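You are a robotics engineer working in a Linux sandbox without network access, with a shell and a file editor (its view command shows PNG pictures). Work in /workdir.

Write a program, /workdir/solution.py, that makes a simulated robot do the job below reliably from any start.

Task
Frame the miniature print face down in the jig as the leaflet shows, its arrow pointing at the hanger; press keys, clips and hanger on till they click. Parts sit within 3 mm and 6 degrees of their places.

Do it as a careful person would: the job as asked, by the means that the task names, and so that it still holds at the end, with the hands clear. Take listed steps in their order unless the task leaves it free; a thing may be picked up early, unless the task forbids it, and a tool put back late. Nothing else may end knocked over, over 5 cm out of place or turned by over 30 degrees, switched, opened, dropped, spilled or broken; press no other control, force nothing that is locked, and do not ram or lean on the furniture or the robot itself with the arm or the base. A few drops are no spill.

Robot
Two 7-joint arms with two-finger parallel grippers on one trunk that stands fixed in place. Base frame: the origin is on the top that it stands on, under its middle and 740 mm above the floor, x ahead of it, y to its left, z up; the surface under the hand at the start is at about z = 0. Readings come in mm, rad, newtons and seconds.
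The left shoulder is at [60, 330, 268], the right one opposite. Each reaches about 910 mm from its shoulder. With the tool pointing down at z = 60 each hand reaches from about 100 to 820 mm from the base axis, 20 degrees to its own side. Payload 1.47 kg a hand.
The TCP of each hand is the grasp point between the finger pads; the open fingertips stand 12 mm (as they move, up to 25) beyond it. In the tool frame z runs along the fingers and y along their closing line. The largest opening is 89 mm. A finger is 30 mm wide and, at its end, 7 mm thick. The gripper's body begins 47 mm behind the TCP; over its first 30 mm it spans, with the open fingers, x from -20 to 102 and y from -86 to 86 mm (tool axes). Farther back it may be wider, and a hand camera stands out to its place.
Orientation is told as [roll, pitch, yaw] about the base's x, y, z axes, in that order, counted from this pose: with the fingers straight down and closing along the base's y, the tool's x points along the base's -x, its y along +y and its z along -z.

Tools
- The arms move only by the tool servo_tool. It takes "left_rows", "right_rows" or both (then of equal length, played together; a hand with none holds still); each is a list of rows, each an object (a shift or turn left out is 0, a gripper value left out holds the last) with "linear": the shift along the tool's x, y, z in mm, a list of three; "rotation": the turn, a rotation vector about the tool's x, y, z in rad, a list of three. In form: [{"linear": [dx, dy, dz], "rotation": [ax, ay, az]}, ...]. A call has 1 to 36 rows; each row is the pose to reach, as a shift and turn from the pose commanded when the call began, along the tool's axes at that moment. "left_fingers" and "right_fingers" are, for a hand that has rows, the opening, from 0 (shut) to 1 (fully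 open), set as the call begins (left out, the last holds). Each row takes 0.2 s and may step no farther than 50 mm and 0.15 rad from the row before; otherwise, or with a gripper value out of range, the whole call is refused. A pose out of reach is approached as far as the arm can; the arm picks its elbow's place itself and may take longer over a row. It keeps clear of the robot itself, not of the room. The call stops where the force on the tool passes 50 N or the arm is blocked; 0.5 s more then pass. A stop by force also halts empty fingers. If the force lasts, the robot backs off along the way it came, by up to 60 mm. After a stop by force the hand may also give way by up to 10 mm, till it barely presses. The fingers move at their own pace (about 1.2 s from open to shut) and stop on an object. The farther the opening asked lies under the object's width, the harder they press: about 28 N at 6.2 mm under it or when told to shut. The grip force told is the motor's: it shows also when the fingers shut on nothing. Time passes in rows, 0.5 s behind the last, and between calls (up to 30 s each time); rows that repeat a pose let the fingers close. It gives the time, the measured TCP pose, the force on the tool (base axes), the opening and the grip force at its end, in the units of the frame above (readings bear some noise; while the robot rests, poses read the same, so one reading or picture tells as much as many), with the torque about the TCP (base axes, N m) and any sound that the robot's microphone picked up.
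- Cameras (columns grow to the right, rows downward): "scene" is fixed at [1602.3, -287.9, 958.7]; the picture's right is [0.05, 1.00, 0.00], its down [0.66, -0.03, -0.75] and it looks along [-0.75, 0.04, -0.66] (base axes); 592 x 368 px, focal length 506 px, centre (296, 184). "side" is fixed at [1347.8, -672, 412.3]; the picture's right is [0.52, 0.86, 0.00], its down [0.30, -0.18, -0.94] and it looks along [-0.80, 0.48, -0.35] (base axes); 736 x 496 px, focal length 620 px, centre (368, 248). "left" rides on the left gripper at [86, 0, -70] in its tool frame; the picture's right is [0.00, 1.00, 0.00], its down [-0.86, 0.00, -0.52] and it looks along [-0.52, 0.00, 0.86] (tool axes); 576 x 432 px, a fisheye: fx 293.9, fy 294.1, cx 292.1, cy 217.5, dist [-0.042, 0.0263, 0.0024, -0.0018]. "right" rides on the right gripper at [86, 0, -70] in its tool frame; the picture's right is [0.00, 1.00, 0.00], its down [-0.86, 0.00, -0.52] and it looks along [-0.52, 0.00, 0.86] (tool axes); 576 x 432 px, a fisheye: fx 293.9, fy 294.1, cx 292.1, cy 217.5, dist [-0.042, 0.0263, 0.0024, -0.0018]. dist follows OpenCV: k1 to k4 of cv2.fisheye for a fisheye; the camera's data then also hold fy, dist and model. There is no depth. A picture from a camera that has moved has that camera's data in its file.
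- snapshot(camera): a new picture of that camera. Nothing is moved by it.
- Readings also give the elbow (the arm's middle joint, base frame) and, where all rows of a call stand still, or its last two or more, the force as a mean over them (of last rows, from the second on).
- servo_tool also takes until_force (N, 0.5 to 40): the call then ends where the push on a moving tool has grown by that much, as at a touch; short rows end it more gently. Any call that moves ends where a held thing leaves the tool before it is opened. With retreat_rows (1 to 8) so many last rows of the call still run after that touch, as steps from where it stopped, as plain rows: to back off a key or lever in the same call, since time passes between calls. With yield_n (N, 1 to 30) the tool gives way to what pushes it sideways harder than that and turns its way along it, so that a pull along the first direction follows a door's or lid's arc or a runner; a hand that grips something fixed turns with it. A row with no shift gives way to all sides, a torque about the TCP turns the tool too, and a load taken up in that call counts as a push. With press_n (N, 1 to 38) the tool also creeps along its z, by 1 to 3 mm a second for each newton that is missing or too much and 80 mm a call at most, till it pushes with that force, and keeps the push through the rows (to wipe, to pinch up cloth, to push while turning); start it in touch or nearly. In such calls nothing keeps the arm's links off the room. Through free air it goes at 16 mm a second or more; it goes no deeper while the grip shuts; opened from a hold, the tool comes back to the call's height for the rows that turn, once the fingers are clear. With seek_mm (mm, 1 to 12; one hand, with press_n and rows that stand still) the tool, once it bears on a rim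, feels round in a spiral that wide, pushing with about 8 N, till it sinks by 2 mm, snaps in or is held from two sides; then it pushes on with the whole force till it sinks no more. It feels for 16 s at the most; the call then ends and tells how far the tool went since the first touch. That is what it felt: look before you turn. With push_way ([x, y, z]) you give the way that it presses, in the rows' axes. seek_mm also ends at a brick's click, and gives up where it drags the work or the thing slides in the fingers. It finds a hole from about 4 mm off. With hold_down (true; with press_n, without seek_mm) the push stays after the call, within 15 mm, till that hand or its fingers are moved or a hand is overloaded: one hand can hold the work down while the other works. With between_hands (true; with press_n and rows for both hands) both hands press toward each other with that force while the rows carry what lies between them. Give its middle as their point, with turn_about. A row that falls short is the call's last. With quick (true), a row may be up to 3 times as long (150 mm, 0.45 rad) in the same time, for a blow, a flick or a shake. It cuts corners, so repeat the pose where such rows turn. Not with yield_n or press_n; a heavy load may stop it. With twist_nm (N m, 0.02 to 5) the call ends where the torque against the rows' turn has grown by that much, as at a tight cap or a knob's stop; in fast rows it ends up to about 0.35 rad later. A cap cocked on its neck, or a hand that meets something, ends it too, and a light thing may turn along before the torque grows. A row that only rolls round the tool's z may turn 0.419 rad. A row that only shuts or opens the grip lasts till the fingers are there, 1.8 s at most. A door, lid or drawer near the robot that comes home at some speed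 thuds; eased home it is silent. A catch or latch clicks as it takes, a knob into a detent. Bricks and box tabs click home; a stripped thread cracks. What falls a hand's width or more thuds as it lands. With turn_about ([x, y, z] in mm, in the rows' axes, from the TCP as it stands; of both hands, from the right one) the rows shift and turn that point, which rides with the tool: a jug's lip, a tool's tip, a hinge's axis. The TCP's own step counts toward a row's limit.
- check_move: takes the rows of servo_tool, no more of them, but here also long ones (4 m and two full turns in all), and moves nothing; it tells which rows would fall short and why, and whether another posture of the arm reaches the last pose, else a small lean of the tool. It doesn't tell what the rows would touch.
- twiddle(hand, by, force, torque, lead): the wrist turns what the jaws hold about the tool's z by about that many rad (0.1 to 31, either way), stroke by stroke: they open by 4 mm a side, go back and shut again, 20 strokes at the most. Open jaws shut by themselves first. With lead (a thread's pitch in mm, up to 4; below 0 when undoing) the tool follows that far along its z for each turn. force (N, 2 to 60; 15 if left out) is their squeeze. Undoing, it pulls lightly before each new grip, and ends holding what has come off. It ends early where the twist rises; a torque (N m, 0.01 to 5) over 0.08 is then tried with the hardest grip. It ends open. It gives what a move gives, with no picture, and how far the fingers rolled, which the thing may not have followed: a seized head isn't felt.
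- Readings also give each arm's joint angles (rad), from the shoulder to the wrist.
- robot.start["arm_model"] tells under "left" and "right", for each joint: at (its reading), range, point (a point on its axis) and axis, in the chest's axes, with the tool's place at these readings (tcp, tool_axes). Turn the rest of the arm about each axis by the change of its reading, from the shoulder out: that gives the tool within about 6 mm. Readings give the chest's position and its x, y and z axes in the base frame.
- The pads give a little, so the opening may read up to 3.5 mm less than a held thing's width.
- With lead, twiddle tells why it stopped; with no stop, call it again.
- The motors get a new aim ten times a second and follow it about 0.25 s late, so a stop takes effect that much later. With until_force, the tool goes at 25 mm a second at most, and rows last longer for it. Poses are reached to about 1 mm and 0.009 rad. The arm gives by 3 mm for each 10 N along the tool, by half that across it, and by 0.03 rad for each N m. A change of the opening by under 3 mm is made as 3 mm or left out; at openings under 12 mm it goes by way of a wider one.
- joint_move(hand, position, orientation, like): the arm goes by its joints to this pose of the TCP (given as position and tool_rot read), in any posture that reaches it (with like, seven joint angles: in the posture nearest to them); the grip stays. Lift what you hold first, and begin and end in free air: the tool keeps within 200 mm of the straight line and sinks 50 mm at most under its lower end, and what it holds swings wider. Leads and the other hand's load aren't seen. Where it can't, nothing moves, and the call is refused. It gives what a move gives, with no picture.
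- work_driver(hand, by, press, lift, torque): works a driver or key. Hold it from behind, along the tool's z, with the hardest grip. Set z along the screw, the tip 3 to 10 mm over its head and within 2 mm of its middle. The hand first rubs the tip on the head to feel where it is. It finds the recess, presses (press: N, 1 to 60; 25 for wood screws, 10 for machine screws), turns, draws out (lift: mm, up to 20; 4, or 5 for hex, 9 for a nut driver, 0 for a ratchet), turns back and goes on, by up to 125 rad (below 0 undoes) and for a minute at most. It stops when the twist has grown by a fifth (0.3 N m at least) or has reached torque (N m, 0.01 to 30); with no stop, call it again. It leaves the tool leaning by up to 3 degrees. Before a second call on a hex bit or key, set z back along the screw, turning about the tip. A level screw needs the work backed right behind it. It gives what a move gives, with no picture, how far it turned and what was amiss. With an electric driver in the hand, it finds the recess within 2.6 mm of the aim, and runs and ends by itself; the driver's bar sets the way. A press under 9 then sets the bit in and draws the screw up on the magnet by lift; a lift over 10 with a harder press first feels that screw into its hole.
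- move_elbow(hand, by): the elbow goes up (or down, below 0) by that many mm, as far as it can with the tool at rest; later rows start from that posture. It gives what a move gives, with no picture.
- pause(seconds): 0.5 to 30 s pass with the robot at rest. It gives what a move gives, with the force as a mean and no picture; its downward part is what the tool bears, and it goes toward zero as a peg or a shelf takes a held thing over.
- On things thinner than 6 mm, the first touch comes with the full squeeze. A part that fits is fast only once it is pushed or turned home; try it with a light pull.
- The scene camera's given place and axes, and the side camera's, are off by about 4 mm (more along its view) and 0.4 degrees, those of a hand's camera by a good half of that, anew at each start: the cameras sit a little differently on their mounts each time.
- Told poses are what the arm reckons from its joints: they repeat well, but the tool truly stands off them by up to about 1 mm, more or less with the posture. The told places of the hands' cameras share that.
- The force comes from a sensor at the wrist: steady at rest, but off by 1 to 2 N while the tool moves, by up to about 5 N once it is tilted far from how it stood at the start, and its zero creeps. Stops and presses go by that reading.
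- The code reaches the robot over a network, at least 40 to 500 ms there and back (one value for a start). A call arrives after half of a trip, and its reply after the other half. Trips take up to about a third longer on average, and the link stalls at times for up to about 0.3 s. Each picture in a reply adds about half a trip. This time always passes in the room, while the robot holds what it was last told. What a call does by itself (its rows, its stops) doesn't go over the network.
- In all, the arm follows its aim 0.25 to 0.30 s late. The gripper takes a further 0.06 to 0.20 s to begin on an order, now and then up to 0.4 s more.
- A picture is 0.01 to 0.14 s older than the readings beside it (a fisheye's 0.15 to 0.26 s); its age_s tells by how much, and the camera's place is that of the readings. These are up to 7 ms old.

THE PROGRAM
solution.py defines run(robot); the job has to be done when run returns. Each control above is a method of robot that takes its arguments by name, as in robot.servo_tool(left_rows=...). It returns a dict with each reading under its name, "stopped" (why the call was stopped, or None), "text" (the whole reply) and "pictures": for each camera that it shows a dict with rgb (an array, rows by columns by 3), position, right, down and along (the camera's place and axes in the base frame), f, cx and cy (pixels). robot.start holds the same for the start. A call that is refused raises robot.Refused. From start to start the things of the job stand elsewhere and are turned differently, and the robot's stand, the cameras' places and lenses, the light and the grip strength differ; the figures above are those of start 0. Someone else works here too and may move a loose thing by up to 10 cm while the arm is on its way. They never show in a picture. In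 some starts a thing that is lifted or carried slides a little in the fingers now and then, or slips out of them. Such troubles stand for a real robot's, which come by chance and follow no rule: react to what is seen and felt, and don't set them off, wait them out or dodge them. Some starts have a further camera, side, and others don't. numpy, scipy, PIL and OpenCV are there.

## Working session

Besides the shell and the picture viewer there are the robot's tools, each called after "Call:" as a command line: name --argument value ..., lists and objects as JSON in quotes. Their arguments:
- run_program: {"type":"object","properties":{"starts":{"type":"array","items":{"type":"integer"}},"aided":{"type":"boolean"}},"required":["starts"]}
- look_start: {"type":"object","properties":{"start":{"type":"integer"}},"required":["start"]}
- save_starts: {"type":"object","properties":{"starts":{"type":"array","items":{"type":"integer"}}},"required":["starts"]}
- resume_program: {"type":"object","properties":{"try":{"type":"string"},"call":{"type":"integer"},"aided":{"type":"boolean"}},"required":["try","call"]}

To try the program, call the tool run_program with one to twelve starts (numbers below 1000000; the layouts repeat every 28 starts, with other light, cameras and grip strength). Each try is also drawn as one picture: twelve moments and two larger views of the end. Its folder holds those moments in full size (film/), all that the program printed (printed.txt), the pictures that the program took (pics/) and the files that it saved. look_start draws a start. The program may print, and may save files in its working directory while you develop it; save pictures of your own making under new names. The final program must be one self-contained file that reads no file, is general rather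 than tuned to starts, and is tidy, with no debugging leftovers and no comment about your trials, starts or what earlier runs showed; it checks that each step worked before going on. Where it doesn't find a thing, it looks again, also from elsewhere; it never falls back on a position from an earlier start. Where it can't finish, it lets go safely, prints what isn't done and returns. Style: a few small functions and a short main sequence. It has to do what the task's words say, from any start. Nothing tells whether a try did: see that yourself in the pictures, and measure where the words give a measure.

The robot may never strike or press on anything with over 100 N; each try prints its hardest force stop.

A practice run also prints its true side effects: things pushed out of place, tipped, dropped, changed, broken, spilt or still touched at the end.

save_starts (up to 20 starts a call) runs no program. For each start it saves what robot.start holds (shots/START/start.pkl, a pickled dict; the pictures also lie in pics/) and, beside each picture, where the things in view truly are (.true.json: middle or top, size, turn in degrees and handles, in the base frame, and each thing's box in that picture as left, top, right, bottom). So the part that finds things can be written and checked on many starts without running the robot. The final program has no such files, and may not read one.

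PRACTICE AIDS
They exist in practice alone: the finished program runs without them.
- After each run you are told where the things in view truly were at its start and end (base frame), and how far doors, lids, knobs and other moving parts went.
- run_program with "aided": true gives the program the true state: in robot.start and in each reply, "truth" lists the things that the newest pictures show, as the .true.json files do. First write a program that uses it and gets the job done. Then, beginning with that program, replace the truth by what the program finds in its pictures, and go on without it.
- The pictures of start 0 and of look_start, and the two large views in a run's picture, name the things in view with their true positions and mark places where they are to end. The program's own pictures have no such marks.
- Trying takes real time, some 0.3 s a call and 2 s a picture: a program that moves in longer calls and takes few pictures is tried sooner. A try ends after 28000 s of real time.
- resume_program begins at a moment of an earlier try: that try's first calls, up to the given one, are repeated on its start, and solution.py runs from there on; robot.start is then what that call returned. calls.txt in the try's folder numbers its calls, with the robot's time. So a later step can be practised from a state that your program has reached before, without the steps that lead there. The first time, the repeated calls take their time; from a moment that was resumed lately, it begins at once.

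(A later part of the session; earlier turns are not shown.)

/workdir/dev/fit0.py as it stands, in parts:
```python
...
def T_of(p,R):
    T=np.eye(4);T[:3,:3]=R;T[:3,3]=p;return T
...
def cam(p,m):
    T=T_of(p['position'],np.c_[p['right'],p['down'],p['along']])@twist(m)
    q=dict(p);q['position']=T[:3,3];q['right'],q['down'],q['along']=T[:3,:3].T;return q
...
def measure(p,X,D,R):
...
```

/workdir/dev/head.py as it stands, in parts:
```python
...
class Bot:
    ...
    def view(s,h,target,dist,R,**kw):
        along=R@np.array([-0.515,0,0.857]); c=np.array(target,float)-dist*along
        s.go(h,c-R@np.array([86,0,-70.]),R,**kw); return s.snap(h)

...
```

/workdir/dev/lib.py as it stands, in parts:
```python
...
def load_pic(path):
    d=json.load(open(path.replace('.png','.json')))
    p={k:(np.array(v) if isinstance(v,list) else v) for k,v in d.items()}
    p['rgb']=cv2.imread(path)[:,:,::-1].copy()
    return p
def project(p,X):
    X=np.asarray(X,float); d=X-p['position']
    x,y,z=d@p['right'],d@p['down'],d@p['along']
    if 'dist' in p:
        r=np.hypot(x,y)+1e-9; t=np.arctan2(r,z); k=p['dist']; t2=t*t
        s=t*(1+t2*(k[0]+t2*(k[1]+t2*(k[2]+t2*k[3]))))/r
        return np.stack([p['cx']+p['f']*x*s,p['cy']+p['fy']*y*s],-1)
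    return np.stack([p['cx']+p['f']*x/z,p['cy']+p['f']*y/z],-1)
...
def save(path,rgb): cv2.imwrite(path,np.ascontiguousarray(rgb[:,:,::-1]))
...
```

View /tmp/a.png

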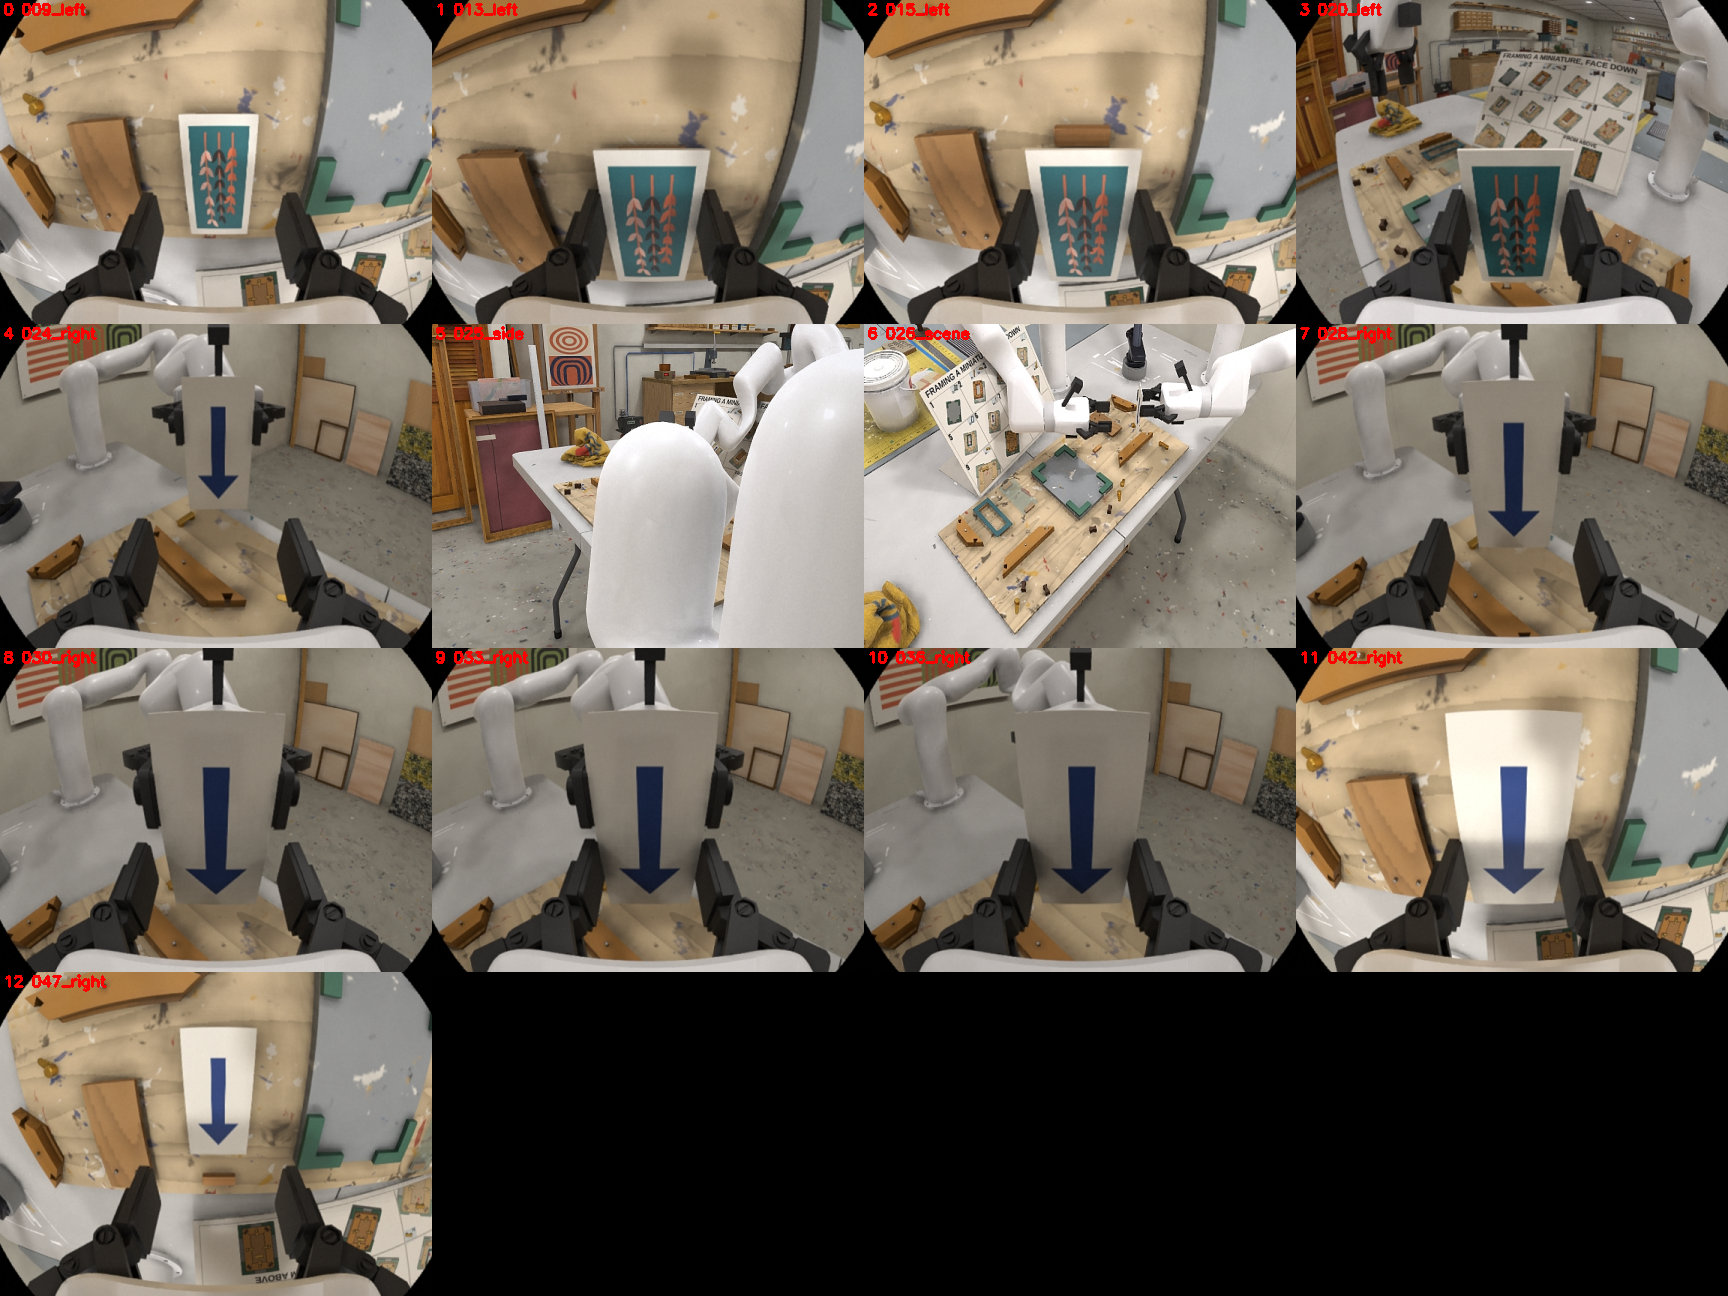

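```bash
cd /workdir
cd dev; python3 - <<'E'
from lib import *
fs=sorted(glob.glob('../runs/006_start24/pics/0*_right.png'))[1:];P=[load_pic(f) for f in fs]
def z(p,x0,y0):
    a=(255*(p['rgb'][y0:y0+125,x0:x0+100]/255.)**.5).astype(np.uint8);return cv2.resize(a,None,fx=6,fy=6,interpolation=cv2.INTER_CUBIC)
A=np.hstack([z(P[18],110,255),z(P[21],175,245),z(P[26],240,245)])
ims=[]
for s in (0,7,12,13,19,23,25,26):
    p=load_pic(f'../shots/{s}/pics/000_scene.png');T=json.load(open(f'../shots/{s}/pics/000_scene.true.json'))['things']
    o=np.array([t['centre'] for t in T if t['name']=='clear pane'][0])-[580,-424,18]
    L=np.array([(574,-544,2),(226,-301,0),(139,-425,270),(488,-668,270)])+o
    im=p['rgb'].copy();cv2.polylines(im,[project(p,L).astype(np.int32)],True,(255,0,0),1);ims.append(cv2.resize(im,(450,280),interpolation=cv2.INTER_AREA))
save('/tmp/a.png',np.vstack([A,np.hstack(ims[:4]),np.hstack(ims[4:])]))
E
```

```text
(no output)
```

View /tmp/a.png

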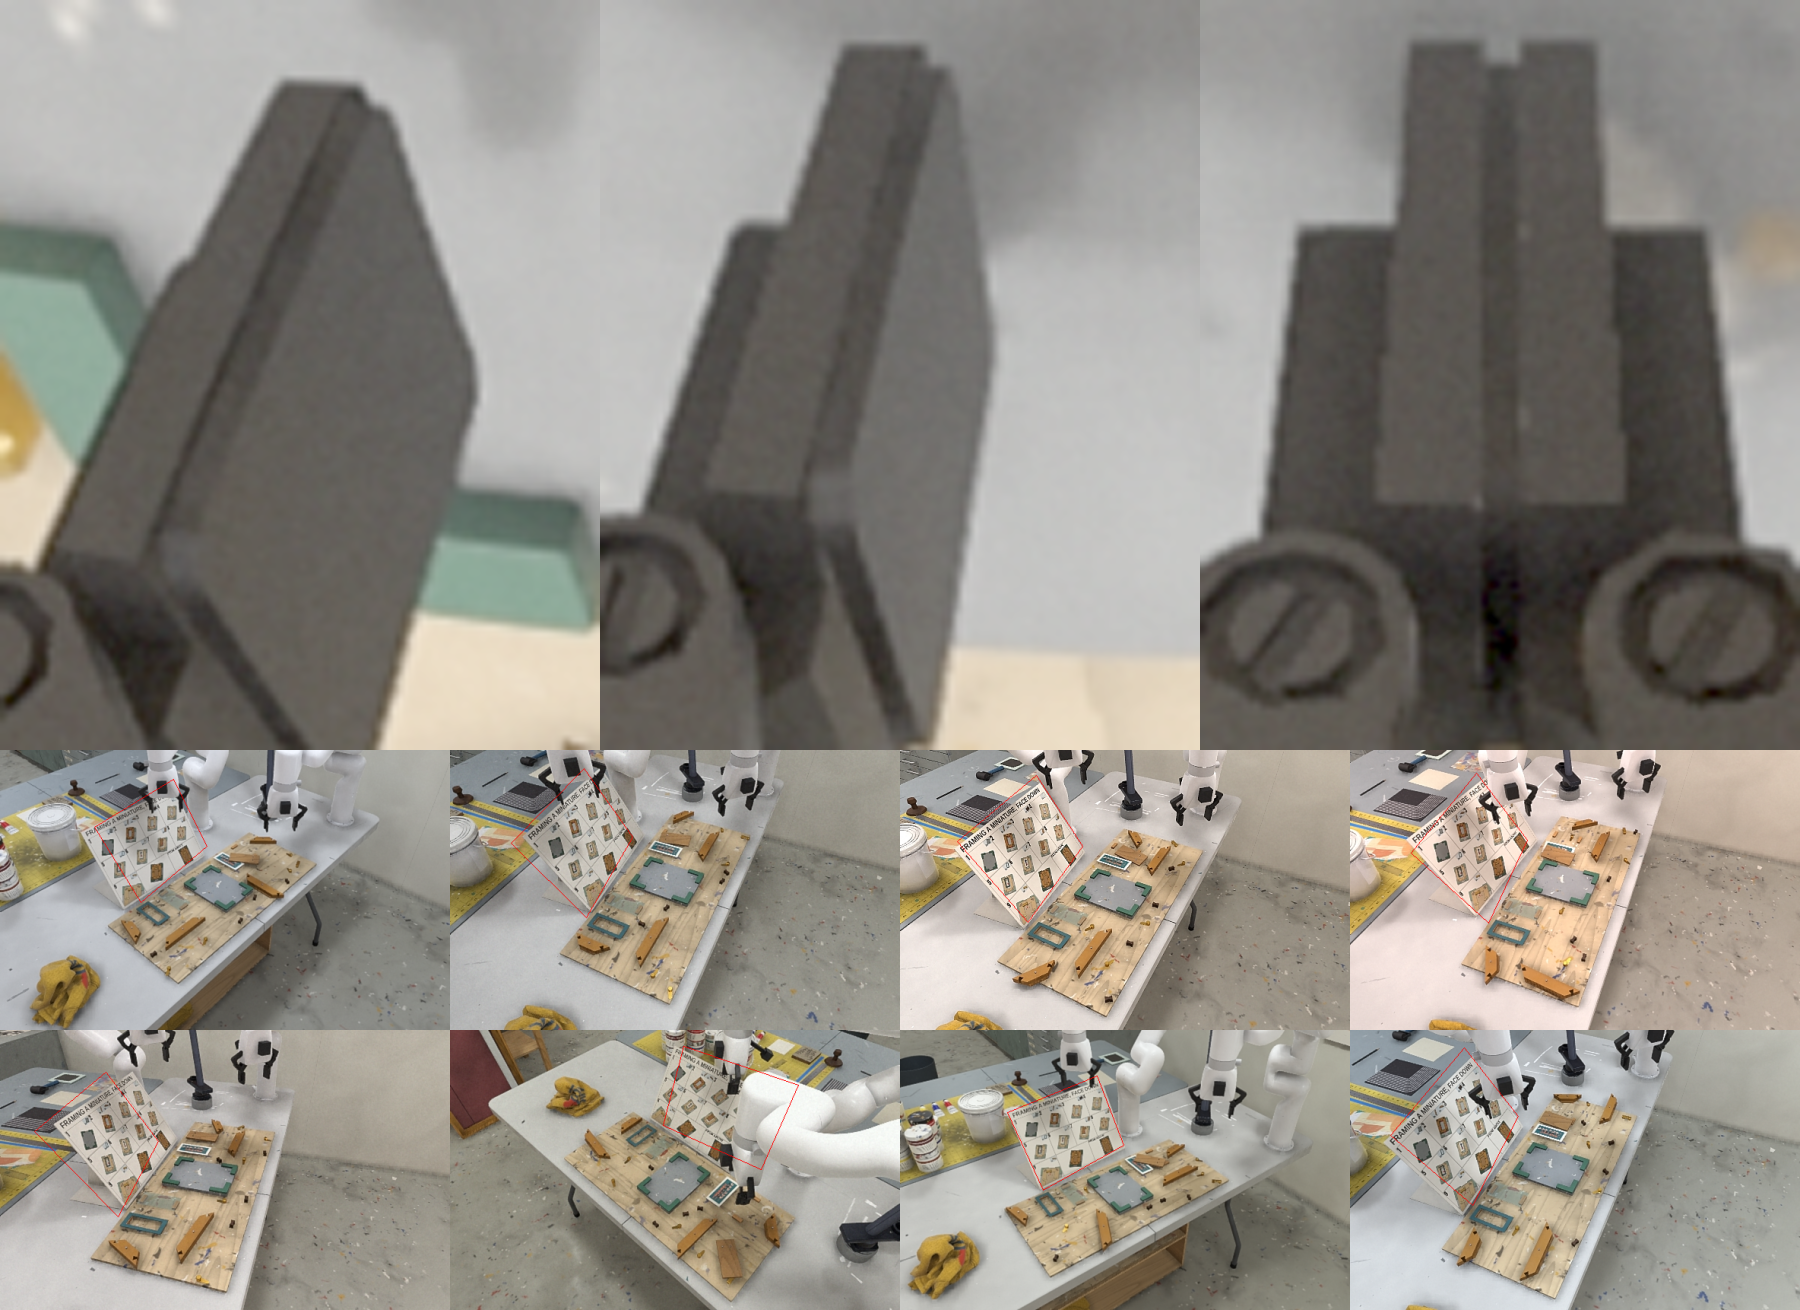

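```bash
cd /workdir/dev; cat > kin0.py <<'E'
from lib import *
R0=np.diag([-1.,1,-1])
def fk(m,q):
    T=np.eye(4);out=[]
    for p,a,q0,qq in zip(m['point'],m['axis'],m['at'],q):
        S=np.eye(4);a=np.array(a);S[:3,:3]=Rot.from_rotvec(a/np.linalg.norm(a)*(qq-q0)).as_matrix();S[:3,3]=p-S[:3,:3]@p;T=T@S;out.append(T)
    return out
E
python3 - <<'E'
from kin0 import *
np.set_printoptions(precision=2,suppress=True,linewidth=200)
A=[];zs=set()
for s in range(28):
    d=pickle.load(open(f'../shots/{s}/start.pkl','rb'))
    for f in glob.glob(f'../shots/{s}/pics/*scene.true.json'): zs|={t['foot_top_z'][0] for t in json.load(open(f))['things'] if 'key' in t['name']}
    for h in('left','right'):
        p=d['pictures'][h];R=Rot.from_euler('xyz',d[h+'_tool_rot']).as_matrix()@R0
        A.append(np.r_[R.T@(p['position']-d[h+'_position']),R.T@p['along']*1000,R.T@p['right']*1000,p['f'],p['cx'],p['cy'],p['rgb'].shape[1]])
A=np.array(A);print(A.mean(0),A.std(0),A.min(0),A.max(0),zs,sep='\n')
ims=[]
for s,c in((25,'scene'),(0,'side'),(24,'side'),(23,'scene'),(8,'side'),(18,'side')):
    d=pickle.load(open(f'../shots/{s}/start.pkl','rb'));p=d['pictures'][c];im=cv2.resize(p['rgb'],None,fx=2,fy=2)
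    for h in('left','right'):
        m=d['arm_model'][h];P=np.array(m['point']+[m['tcp']])+[0,0,268]
        for X in P[:-1]:
            uv=project(p,X)*2
            if (X-p['position'])@p['along']>50: cv2.circle(im,tuple(uv.astype(int)),int(2*50*p['f']/((X-p['position'])@p['along'])),(255,0,0),2)
        cv2.polylines(im,[(project(p,P)*2).astype(np.int32)],False,(0,0,255),2)
    cv2.polylines(im,[(project(p,[[0,0,0],[0,0,600]])*2).astype(np.int32)],False,(0,255,0),2)
    ims.append(cv2.resize(im,(640,420),interpolation=cv2.INTER_AREA))
save('/tmp/a.png',np.vstack([np.hstack(ims[:3]),np.hstack(ims[3:])]))
m=d['arm_model']['right'];F=fk(m,np.zeros(7))
print([(F[i]@np.r_[m['point'][i],1])[:3].round(1).tolist() for i in range(7)],F[6]@np.r_[m['tcp'],1],[(F[i][:3,:3]@m['axis'][i]).round(2).tolist() for i in range(7)],F[6][:3,:3]@np.array(m['tool_axes']).T)
E
```

```text
[  85.65   -0.02  -70.41 -517.08    0.27  855.95    0.14 1000.     -0.23  293.9   292.1   217.5   576.  ]
[0.7  0.66 0.3  0.84 1.06 0.51 1.01 0.   0.99 0.   0.   0.   0.  ]
[  84.2    -1.53  -71.   -519.     -1.73  854.8    -2.3  1000.     -2.4   293.9   292.1   217.5   576.  ]
[  87.13    1.43  -69.4  -515.1     2.7   857.1     1.9  1000.02    1.7   293.9   292.1   217.5   576.  ]
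{9.0}
[[60.0, -330.0, 0.0], [60.0, -330.0, -0.0], [60.0, -330.0, 293.0], [112.6, -330.1, 293.0], [35.1, -330.0, 635.5], [35.1, -330.0, 635.5], [-40.9, -330.0, 732.5]] [ -40.82 -329.92  882.3     1.  ] [[0.0, 0.0, 1.0], [0.0, 1.0, 0.0], [0.0, -0.0, 1.0], [0.0, 1.0, 0.0], [-0.0, 0.0, 1.0], [0.0, 1.0, -0.0], [-0.0, 0.0, 1.0]] [[-1. -0. -0.]
 [ 0. -1.  0.]
 [-0.  0.  1.]]
```

View /tmp/a.png

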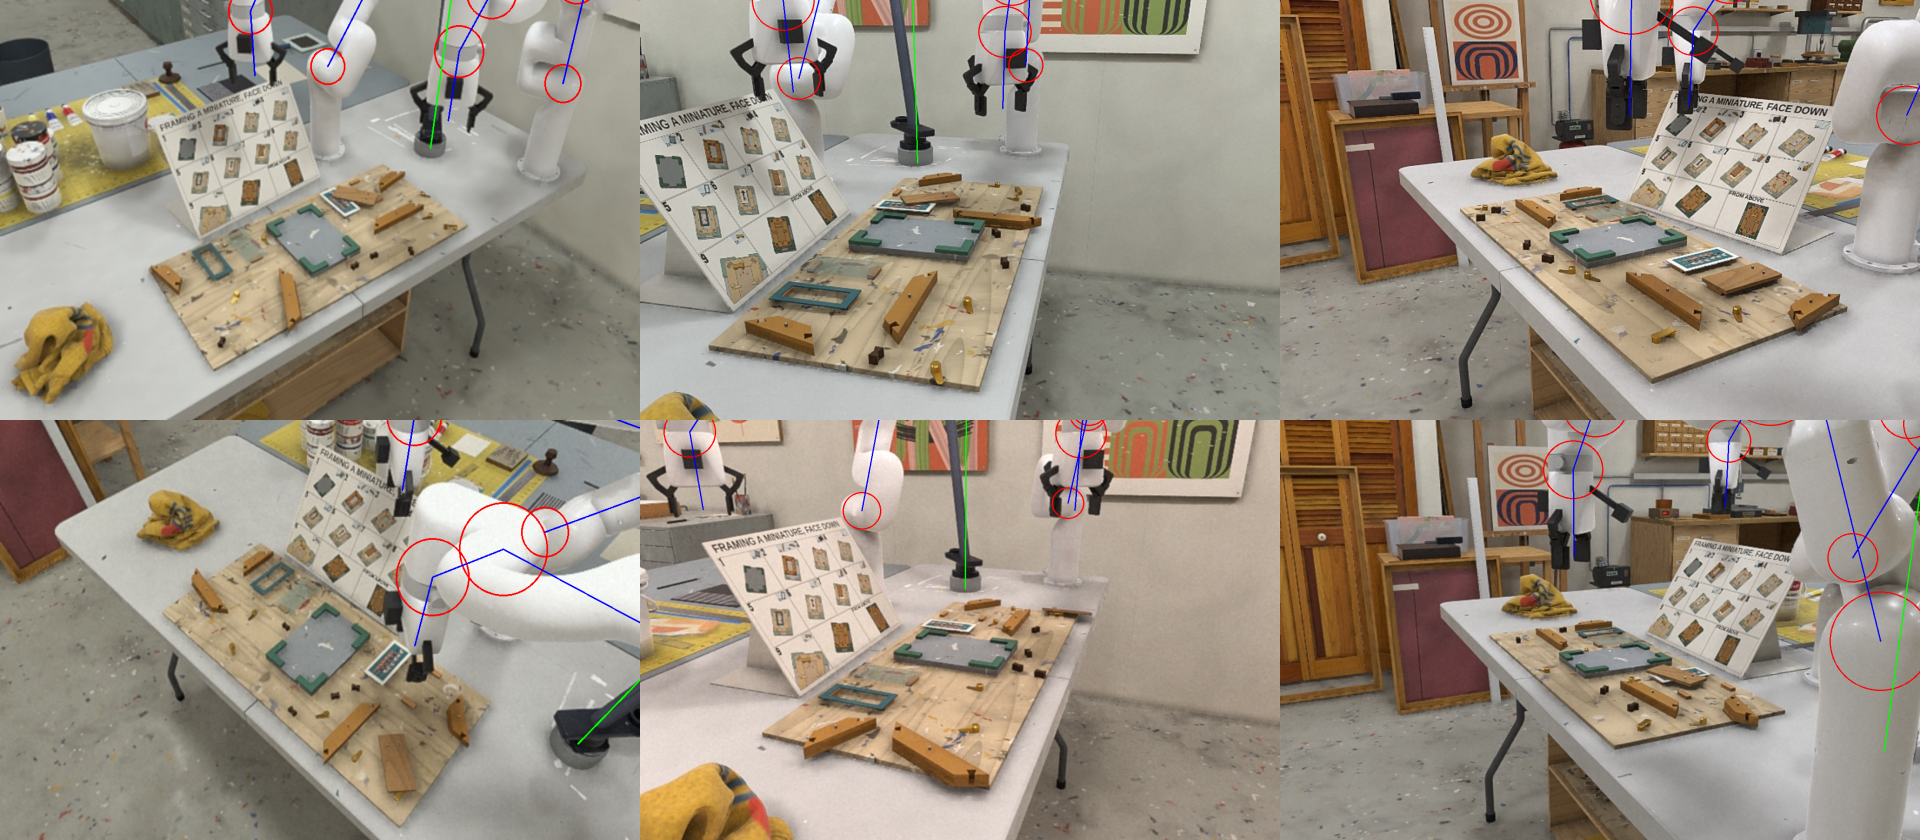

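```bash
cd /workdir/dev; cat > p1_geom.py <<'E'
"""Frames a miniature print face down in the jig, step by step as the leaflet shows.

Lengths are mm. A pose is a 4 x 4 matrix in the base frame. A part's frame lies in the middle of
its underside with x along it. A hand's frame lies at the TCP, x toward its camera, z toward the wrist.
"""
from dataclasses import dataclass
from itertools import product

import cv2
import numpy as np
from scipy.ndimage import gaussian_filter1d
from scipy.spatial.transform import Rotation
from scipy.stats import qmc

BOARD_Z = 9.0
BOARD_HALF = (170.0, 380.0)
PLATE_H, RAIL_H, LIP_H = 14.0, 18.0, 6.0
FULL_OPEN = 89.0


class Trouble(Exception):
    """A step didn't work out."""


# ---------------------------------------------------------------- poses

def pose(x=0.0, y=0.0, z=0.0, yaw=0.0, pitch=0.0, roll=0.0):
    return frame((x, y, z), Rotation.from_euler("xyz", [roll, pitch, yaw]).as_matrix())


def frame(position, axes):
    result = np.eye(4)
    result[:3, :3], result[:3, 3] = axes, position
    return result


def step(six):
    """Pose from a shift and a rotation vector."""
    return frame(six[:3], cv2.Rodrigues(np.array(six[3:], float))[0])


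def six_of(place):
    return np.r_[place[:3, 3], Rotation.from_matrix(place[:3, :3]).as_rotvec()]


def apply(place, points):
    return np.asarray(points, float) @ place[:3, :3].T + place[:3, 3]


def between(first, second, share):
    return first @ step(share * six_of(inv(first) @ second))


def raised(place, by):
    return pose(z=by) @ place


def yaw_of(place):
    return np.arctan2(place[1, 0], place[0, 0])


def tilt_of(place):
    return np.arccos(np.clip(place[2, 2], -1, 1))


def apart(first, second):
    return np.hypot(*(first[:2, 3] - second[:2, 3]))


def wrap(angle, period=2 * np.pi):
    return (angle + period / 2) % period - period / 2


inv = np.linalg.inv


# ---------------------------------------------------------------- shapes

def box(half_x, half_y, x=0.0, y=0.0):
    return np.array([(1, 1), (-1, 1), (-1, -1), (1, -1)]) * (half_x, half_y) + (x, y)


def disc(radius, x=0.0):
    angles = np.arange(20) * np.pi / 10
    return radius * np.c_[np.cos(angles), np.sin(angles)] + (x, 0)


class Shape:
    """A solid made of upright prisms (outline, bottom, top), less any holes right through it."""
    CELL = 0.2

    def __init__(self, prisms, holes=(), spacing=2.0, skip=lambda points: np.zeros(len(points), bool)):
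        self.prisms = [(self._anticlockwise(outline), low, high) for outline, low, high in prisms]
        self.holes = [(self._anticlockwise(outline)[::-1], low, high) for outline, low, high in holes]
        corners = np.vstack([outline for outline, _, _ in self.prisms])
        self.low, self.high = corners.min(0) - 1, corners.max(0) + 1
        self.height = max(high for _, _, high in self.prisms)
        self.radius = np.hypot(*corners.T).max()
        self._rasterise()
        edges = np.vstack([self._edges(*prism, spacing) for prism in self.prisms + self.holes])
        buried = self.contains(edges[:, :3] + 0.6 * (edges[:, 6:9] + edges[:, 9:]))
        self.edges = edges[~buried & ~skip(edges[:, :3])]

    @staticmethod
    def _anticlockwise(outline):
        outline = np.array(outline, float)
        return outline if cv2.contourArea(outline.astype(np.float32), True) > 0 else outline[::-1]

    def _rasterise(self):
        size = tuple(((self.high - self.low) / self.CELL).astype(int)[::-1])
        self.under, self.top = np.full(size, np.inf, np.float32), np.full(size, -np.inf, np.float32)
        for outline, low, high in self.prisms:
            mask = np.zeros(size, np.uint8)
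            for polygon, value in [(outline, 1)] + [(hole[0], 0) for hole in self.holes]:
                cv2.fillPoly(mask, [np.round((polygon - self.low) / self.CELL).astype(np.int32)], value)
            inside = cv2.erode(mask, np.ones((3, 3), np.uint8)) > 0
            self.under[inside] = np.minimum(self.under[inside], low)
            self.top[inside] = np.maximum(self.top[inside], high)

    @staticmethod
    def _edges(outline, low, high, spacing):
        """Rows of point, direction and the normals of the two faces that meet there."""
        sides = np.roll(outline, -1, 0) - outline
        lengths = np.hypot(*sides.T)
        along = np.c_[sides / lengths[:, None], np.zeros(len(sides))]
        out = np.cross(along, (0, 0, 1))
        shares = lambda length: (np.arange(max(1, int(length / spacing))) + 1) / (max(1, int(length / spacing)) + 1)
        rows = []
        for k, corner in enumerate(outline):
            for share, (z, up) in product(shares(lengths[k]), ((low, -1), (high, 1))):
                rows.append(np.r_[corner + share * sides[k], z, along[k], out[k], 0, 0, up])
            for share in shares(high - low) if high - low > 3 else ():
                rows.append(np.r_[corner, low + share * (high - low), 0, 0, 1, out[k - 1], out[k]])
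        return np.array(rows)

    def span(self, points):
        """Underside and top of the solid over each point."""
        cells = np.round((points[..., :2] - self.low) / self.CELL).astype(int)
        col, row = (np.clip(cells[..., k], 0, self.top.shape[1 - k] - 1) for k in (0, 1))
        return self.under[row, col], self.top[row, col]

    def contains(self, points):
        under, top = self.span(points)
        return (points[..., 2] > under - 0.01) & (points[..., 2] < top - 0.1)

    def hides(self, points, eye):
        """Which points (own frame) the solid hides from an eye above it."""
        rays = (eye - points) / np.maximum(eye[2] - points[:, 2:], 1)
        start = np.maximum(points[:, 2:] + 0.4, min(low for _, low, _ in self.prisms))
        heights = start + np.linspace(0, 1, 40) ** 1.5 * np.maximum(self.height - start, 0)
        return self.contains(points[:, None] + (heights - points[:, 2:])[..., None] * rays[:, None]).any(1)

    def seen_edges(self, eye):
        points, _, first, second = np.split(self.edges, 4, axis=1)
        facing = [((eye - points) * normal).sum(1) > 0 for normal in (first, second)]
        upright = self.edges[:, 5] == 1
        edges = self.edges[np.where(upright, facing[0] ^ facing[1], facing[0] | facing[1])]
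        return edges[~self.hides(edges[:, :3], eye)]


def rail_shape(half):
    """A mitred rail: pin in the middle, half a key pocket in each end, the lip on the +y side."""
    pocket = apply(pose(half - 14.9, -0.1, yaw=-3 * np.pi / 4),
                   [(0, 3.5, 0), (9.6, 6.25, 0), (9.6, -6.25, 0), (0, -3.5, 0)])[:, :2]
    end = np.vstack([(half, -15), pocket, (half - 30, 15)])
    lip = [(half - 30, 15), (half - 35, 20), (35 - half, 20), (30 - half, 15)]
    return Shape([(np.vstack([end, end[::-1] * (-1, 1)]), 0, RAIL_H), (lip, 0, LIP_H), (disc(2), RAIL_H, RAIL_H + 6)],
                 skip=lambda points: points[:, 2] > RAIL_H)


def jig_shape():
    corner = np.array([(91.4, 24.4), (91.4, 58.8), (50.5, 58.8), (50.5, 74.1), (106.7, 74.1), (106.7, 24.4)])
    corners = [(corner * signs, PLATE_H, PLATE_H + 8) for signs in product((1, -1), repeat=2)]
    return Shape([(box(106.7, 74.1), 0, PLATE_H)] + corners, spacing=3, skip=lambda points: points[:, 2] < PLATE_H)


def tip_depth(opening):
    """How far the fingertips stand beyond the TCP."""
    return np.interp(opening, [0, 12, 20, 30, 45, 55, 70, 89], [25.0, 25.3, 25.4, 25.2, 23.9, 22.2, 18.9, 12.4])


KEY_OUTLINE = [(9.25, 5.75), (0, 2.9), (-9.25, 5.75), (-9.25, -5.75), (0, -2.9), (9.25, -5.75)]
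TONGUE_OUTLINE = np.vstack([disc(6)[5:16], disc(4, 21)[15:], disc(4, 21)[:6]])
SHEET_OUTLINE = box(60, 27.5)
E
cat > p2_view.py <<'E'


# ---------------------------------------------------------------- pictures

CAMERA_IN_HAND = frame((85.7, 0, 70.4), np.c_[(0, -1, 0), (-0.8559, 0, 0.5171), (-0.5171, 0, -0.8559)])


class View:
    """A picture and where it was taken from. A hand's picture also tells where the hand stood."""

    def __init__(self, picture, mount=CAMERA_IN_HAND, opening=None):
        self.rgb = np.asarray(picture["rgb"], np.float32)
        self.lens = picture
        axes = np.c_[picture["right"], picture["down"], picture["along"]]
        self.place = frame(picture["position"], Rotation.from_matrix(axes).as_matrix())
        self.hand = self.place @ inv(CAMERA_IN_HAND)
        self.free = np.zeros(self.rgb.shape[:2], np.uint8)
        self.free[4:-4, 4:-4] = 1
        if opening is not None:
            self.place = self.hand @ mount
            self._mask_hand(opening)

    def _mask_hand(self, opening):
        rows, cols = np.indices(self.free.shape)
        self.free[(np.hypot(cols - self.lens["cx"], rows - self.lens["cy"]) > 1.06 * self.lens["f"])] = 0
        tip, gap = -tip_depth(opening), opening / 2
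        blocks = [((-15, 15), (gap - 0.7, gap + 7.7), (tip - 0.7, tip + 38)),
                  ((-9, 9), (gap, gap + 14), (tip + 12, tip + 45)),
                  ((-18, 18), (gap, gap + 21), (tip + 32, 60)),
                  ((-15, 18), (gap + 15, 90), (tip + 40, 70)),
                  ((-20, 21), (-1, 50), (46, 70))]
        for (xs, ys, zs), side in product(blocks, (1, -1)):
            corners = np.array(list(product(xs, np.linspace(*ys, 4) * side, zs)))
            outline = cv2.convexHull(np.round(self.project(apply(self.hand, corners))).astype(np.int32))
            cv2.fillConvexPoly(self.free, outline, 0)

    def project(self, points):
        x, y, z = np.moveaxis(apply(inv(self.place), points), -1, 0)
        lens = self.lens
        if lens.get("model") == "fisheye":
            radius = np.hypot(x, y) + 1e-9
            angle = np.minimum(np.arctan2(radius, z), 1.5)
            scale = angle * np.polyval(np.r_[np.asarray(lens["dist"])[::-1], 1], angle ** 2) / radius
        else:
            scale = 1 / np.maximum(z, 1e-3)
        return np.stack([lens["cx"] + lens["f"] * x * scale, lens["cy"] + lens.get("fy", lens["f"]) * y * scale], -1)

    def sees(self, points):
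        return read(self.free, self.project(points), cv2.INTER_NEAREST) > 0


def read(image, pixels, method=cv2.INTER_LINEAR):
    flat = np.clip(pixels, -99, 9999).astype(np.float32)
    flat = flat if flat.ndim == 3 else flat.reshape(-1, 1, 2)
    if not flat.size:
        return np.zeros(pixels.shape[:-1] + image.shape[2:])
    return cv2.remap(image, flat, None, method).reshape(pixels.shape[:-1] + image.shape[2:])


# ---------------------------------------------------------------- fitting shapes to edges

SUBSTEP = 0.5
CLEAR_EDGE = 6.0
TRIALS = 2 * qmc.Halton(6, scramble=False).random(3000) - 1


def edge_profiles(view, shape, place, others, reach):
    """Edge strength across each visible model edge, and how a small move of the shape shifts that edge."""
    edges = shape.seen_edges(apply(inv(place), view.place[:3, 3]))
    points = apply(place, edges[:, :3])
    shown = view.sees(points)
    for other, where in others:
        shown &= ~other.hides(apply(inv(where), points), apply(inv(where), view.place[:3, 3]))
    edges, pixels = edges[shown], view.project(points[shown])
    along = view.project(apply(place, edges[:, :3] + 0.1 * edges[:, 3:6])) - pixels
    along /= np.linalg.norm(along, axis=1, keepdims=True) + 1e-9
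    across = along[:, ::-1] * (1, -1)
    moves = np.diag([0.1] * 3 + [0.001] * 3)
    slopes = np.stack([((view.project(apply(place @ step(move), edges[:, :3])) - pixels) * across).sum(1) / move.sum()
                       for move in moves], 1)
    count = int(reach / SUBSTEP) + 4
    lines = pixels[:, None] + (np.arange(-count, count + 1) * SUBSTEP)[:, None] * across[:, None]
    colours = sum(read(view.rgb, lines + k * along[:, None], cv2.INTER_CUBIC) for k in (-1, 0, 1)) / 3
    strength = np.linalg.norm(gaussian_filter1d(colours, 0.6 / SUBSTEP, axis=1, order=1), axis=2) / SUBSTEP
    return strength * read(view.free, lines, cv2.INTER_NEAREST), slopes


def nearest_edges(strength, reach):
    """Offset in pixels of the likeliest edge in each profile, and its weight."""
    offsets = (np.arange(strength.shape[1]) - strength.shape[1] // 2) * SUBSTEP
    left, middle, right = strength[:, :-2], strength[:, 1:-1], strength[:, 2:]
    peaks = (middle > left) & (middle >= right) & (np.minimum(left, right) > 0) & (abs(offsets[1:-1]) <= reach)
    merit = peaks * np.minimum(middle, 4 * CLEAR_EDGE) * np.exp(-(offsets[1:-1] / reach) ** 2)
    best = (np.arange(len(strength)), merit.argmax(1))
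    bend = np.minimum(left[best] - 2 * middle[best] + right[best], -1e-6)
    found = offsets[best[1] + 1] + SUBSTEP * (left[best] - right[best]) / (2 * bend)
    return found * peaks[best], peaks[best] * np.clip(middle[best] / CLEAR_EDGE - 0.7, 0, 1)


@dataclass
class Fit:
    place: np.ndarray
    support: float = 0.0
    count: int = 0


def fit(views, shape, guess, spread, others=()):
    """Moves the shape onto the edges in the views. spread: how far off the guess may be, per axis and turn."""
    spread = np.maximum(spread, 1e-5)

    def profiles(place, reach):
        found = [edge_profiles(view, shape, place, others, reach) for view in views]
        return np.vstack([strength for strength, _ in found]), np.vstack([slopes for _, slopes in found])

    strength, slopes = profiles(guess, 16)
    if len(strength) < 8:
        return Fit(guess)
    trials = np.vstack([np.zeros(6), TRIALS]) * spread
    columns = np.clip(np.round(trials @ slopes.T / SUBSTEP) + strength.shape[1] // 2, 0, strength.shape[1] - 1)
    softened = gaussian_filter1d(np.sqrt(np.minimum(strength, 5 * CLEAR_EDGE)), 1.0, axis=1)
    scores = softened[np.arange(len(strength)), columns.astype(int)].mean(1) - 0.02 * ((trials / spread) ** 2).sum(1)
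    move = trials[scores.argmax()]
    for reach in (3.0, 2.0, 1.5, 1.5):
        strength, slopes = profiles(guess @ step(move), reach)
        offsets, weights = nearest_edges(strength, reach)
        change = np.zeros(6)
        for _ in range(4):
            trust = weights / (1 + ((offsets - slopes @ change) / (reach / 3)) ** 2)
            weighted = slopes.T * trust * min(1.0, 60 / max(weights.sum(), 1)) / 0.5 ** 2
            change = np.linalg.solve(weighted @ slopes + np.diag(4 / spread ** 2), weighted @ offsets - 4 * move / spread ** 2)
        move = move + change
    agree = weights * (abs(offsets - slopes @ change) < 0.9)
    return Fit(guess @ step(move), agree.sum() / max(len(agree), 1), len(agree))
E
cat > fingers0.py <<'E'
from fit0 import *
import fit0
fs=sorted(glob.glob('../runs/006_start24/pics/0*_right.png'))[1:];P=[load_pic(f) for f in fs]
W=[88.9,69.9,54.9,44.7,29.9,20.0,12.0,6.0,0]
CAM=T_of((85.7,0,70.4),np.c_[(0,-1,0),(-0.8559,0,0.5171),(-0.5171,0,-0.8559)])
tip=lambda w:np.interp(w,[0,12,20,30,45,55,70,89],[25,25.3,25.4,25.2,23.9,22.2,18.9,12.4])
def lines(x,w,dz):
    L=[]
    for s in(1,-1):
        g=w/2;t=-tip(w)+dz
        def seg(a,b,n=8):
            a=np.array(a,float)*[1,s,1];b=np.array(b,float)*[1,s,1];L.append(np.c_[np.linspace(a,b,n),np.tile((b-a)/np.linalg.norm(b-a),(n,1))])
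        seg((x['hw'],g+3,t),(x['hw'],g+6,t),4)
        seg((x['hw'],g+x['th'],t+2),(x['hw'],g+x['th'],t+14))
        if w>25:
            seg((10,g+x['pg'],t+x['pz']),(-10,g+x['pg'],t+x['pz']))
            seg((-x['pw'],g+x['pg'],t+4),(-x['pw'],g+x['pg'],t+20))
    return np.vstack(L)
x=dict(m0=-.3,m1=-1.1,m2=1.6,m3=.07,m4=.3,m5=.1,hw=15,th=7,pg=0,pz=.5,pw=14.5,**{'d%d'%i:0 for i in range(9)})
def run(x,free):
  for R in(6,4,3,2,1.5,1.5):
    obs=[]
    for i,(p,w) in enumerate(zip(P[18:],W)):
        H=T_of(p['position'],np.c_[p['right'],p['down'],p['along']])@np.linalg.inv(CAM);L=lines(x,w,x['d%d'%i])
        obs.append((p,w,H,*measure(cam(p,[x['m%d'%k] for k in range(6)]),L[:,:3]@H[:3,:3].T+H[:3,3],L[:,3:]@H[:3,:3].T,R)))
    def res(v):
        y=dict(x);y.update(zip(free,v));m=[y['m%d'%k] for k in range(6)]
        return np.concatenate([(((project(cam(p,m),lines(y,w,y['d%d'%i])[:,:3]@H[:3,:3].T+H[:3,3])-uv)*n).sum(1))[ok] for i,(p,w,H,uv,n,ok) in enumerate(obs)]+[np.array(m[3:])/2,[y['d4']*10+y['d5']*10+y['d3']*10]])
    s=least_squares(res,[x[k] for k in free],loss='cauchy',f_scale=R/5);x.update(zip(free,s.x))
  print({k:round(float(x[k]),2) for k in free},np.median(abs(s.fun)));return x
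M=['m%d'%i for i in range(6)]
x=run(x,M);x=run(x,M+['th','pg','pz','pw']+['d%d'%i for i in range(9)])
E
python3 fingers0.py
```

```text
{'m0': 0.61, 'm1': -1.45, 'm2': 4.63, 'm3': 0.16, 'm4': 0.22, 'm5': 0.02} 0.1968269787093352
{'m0': 0.43, 'm1': -1.71, 'm2': 5.07, 'm3': -0.06, 'm4': 0.38, 'm5': 0.02, 'th': 6.97, 'pg': 0.21, 'pz': -1.56, 'pw': 15.87, 'd0': -0.18, 'd1': -0.17, 'd2': -0.07, 'd3': 0.11, 'd4': -0.05, 'd5': -0.06, 'd6': -0.16, 'd7': -0.01, 'd8': 0.4} 0.08660292418631024
```

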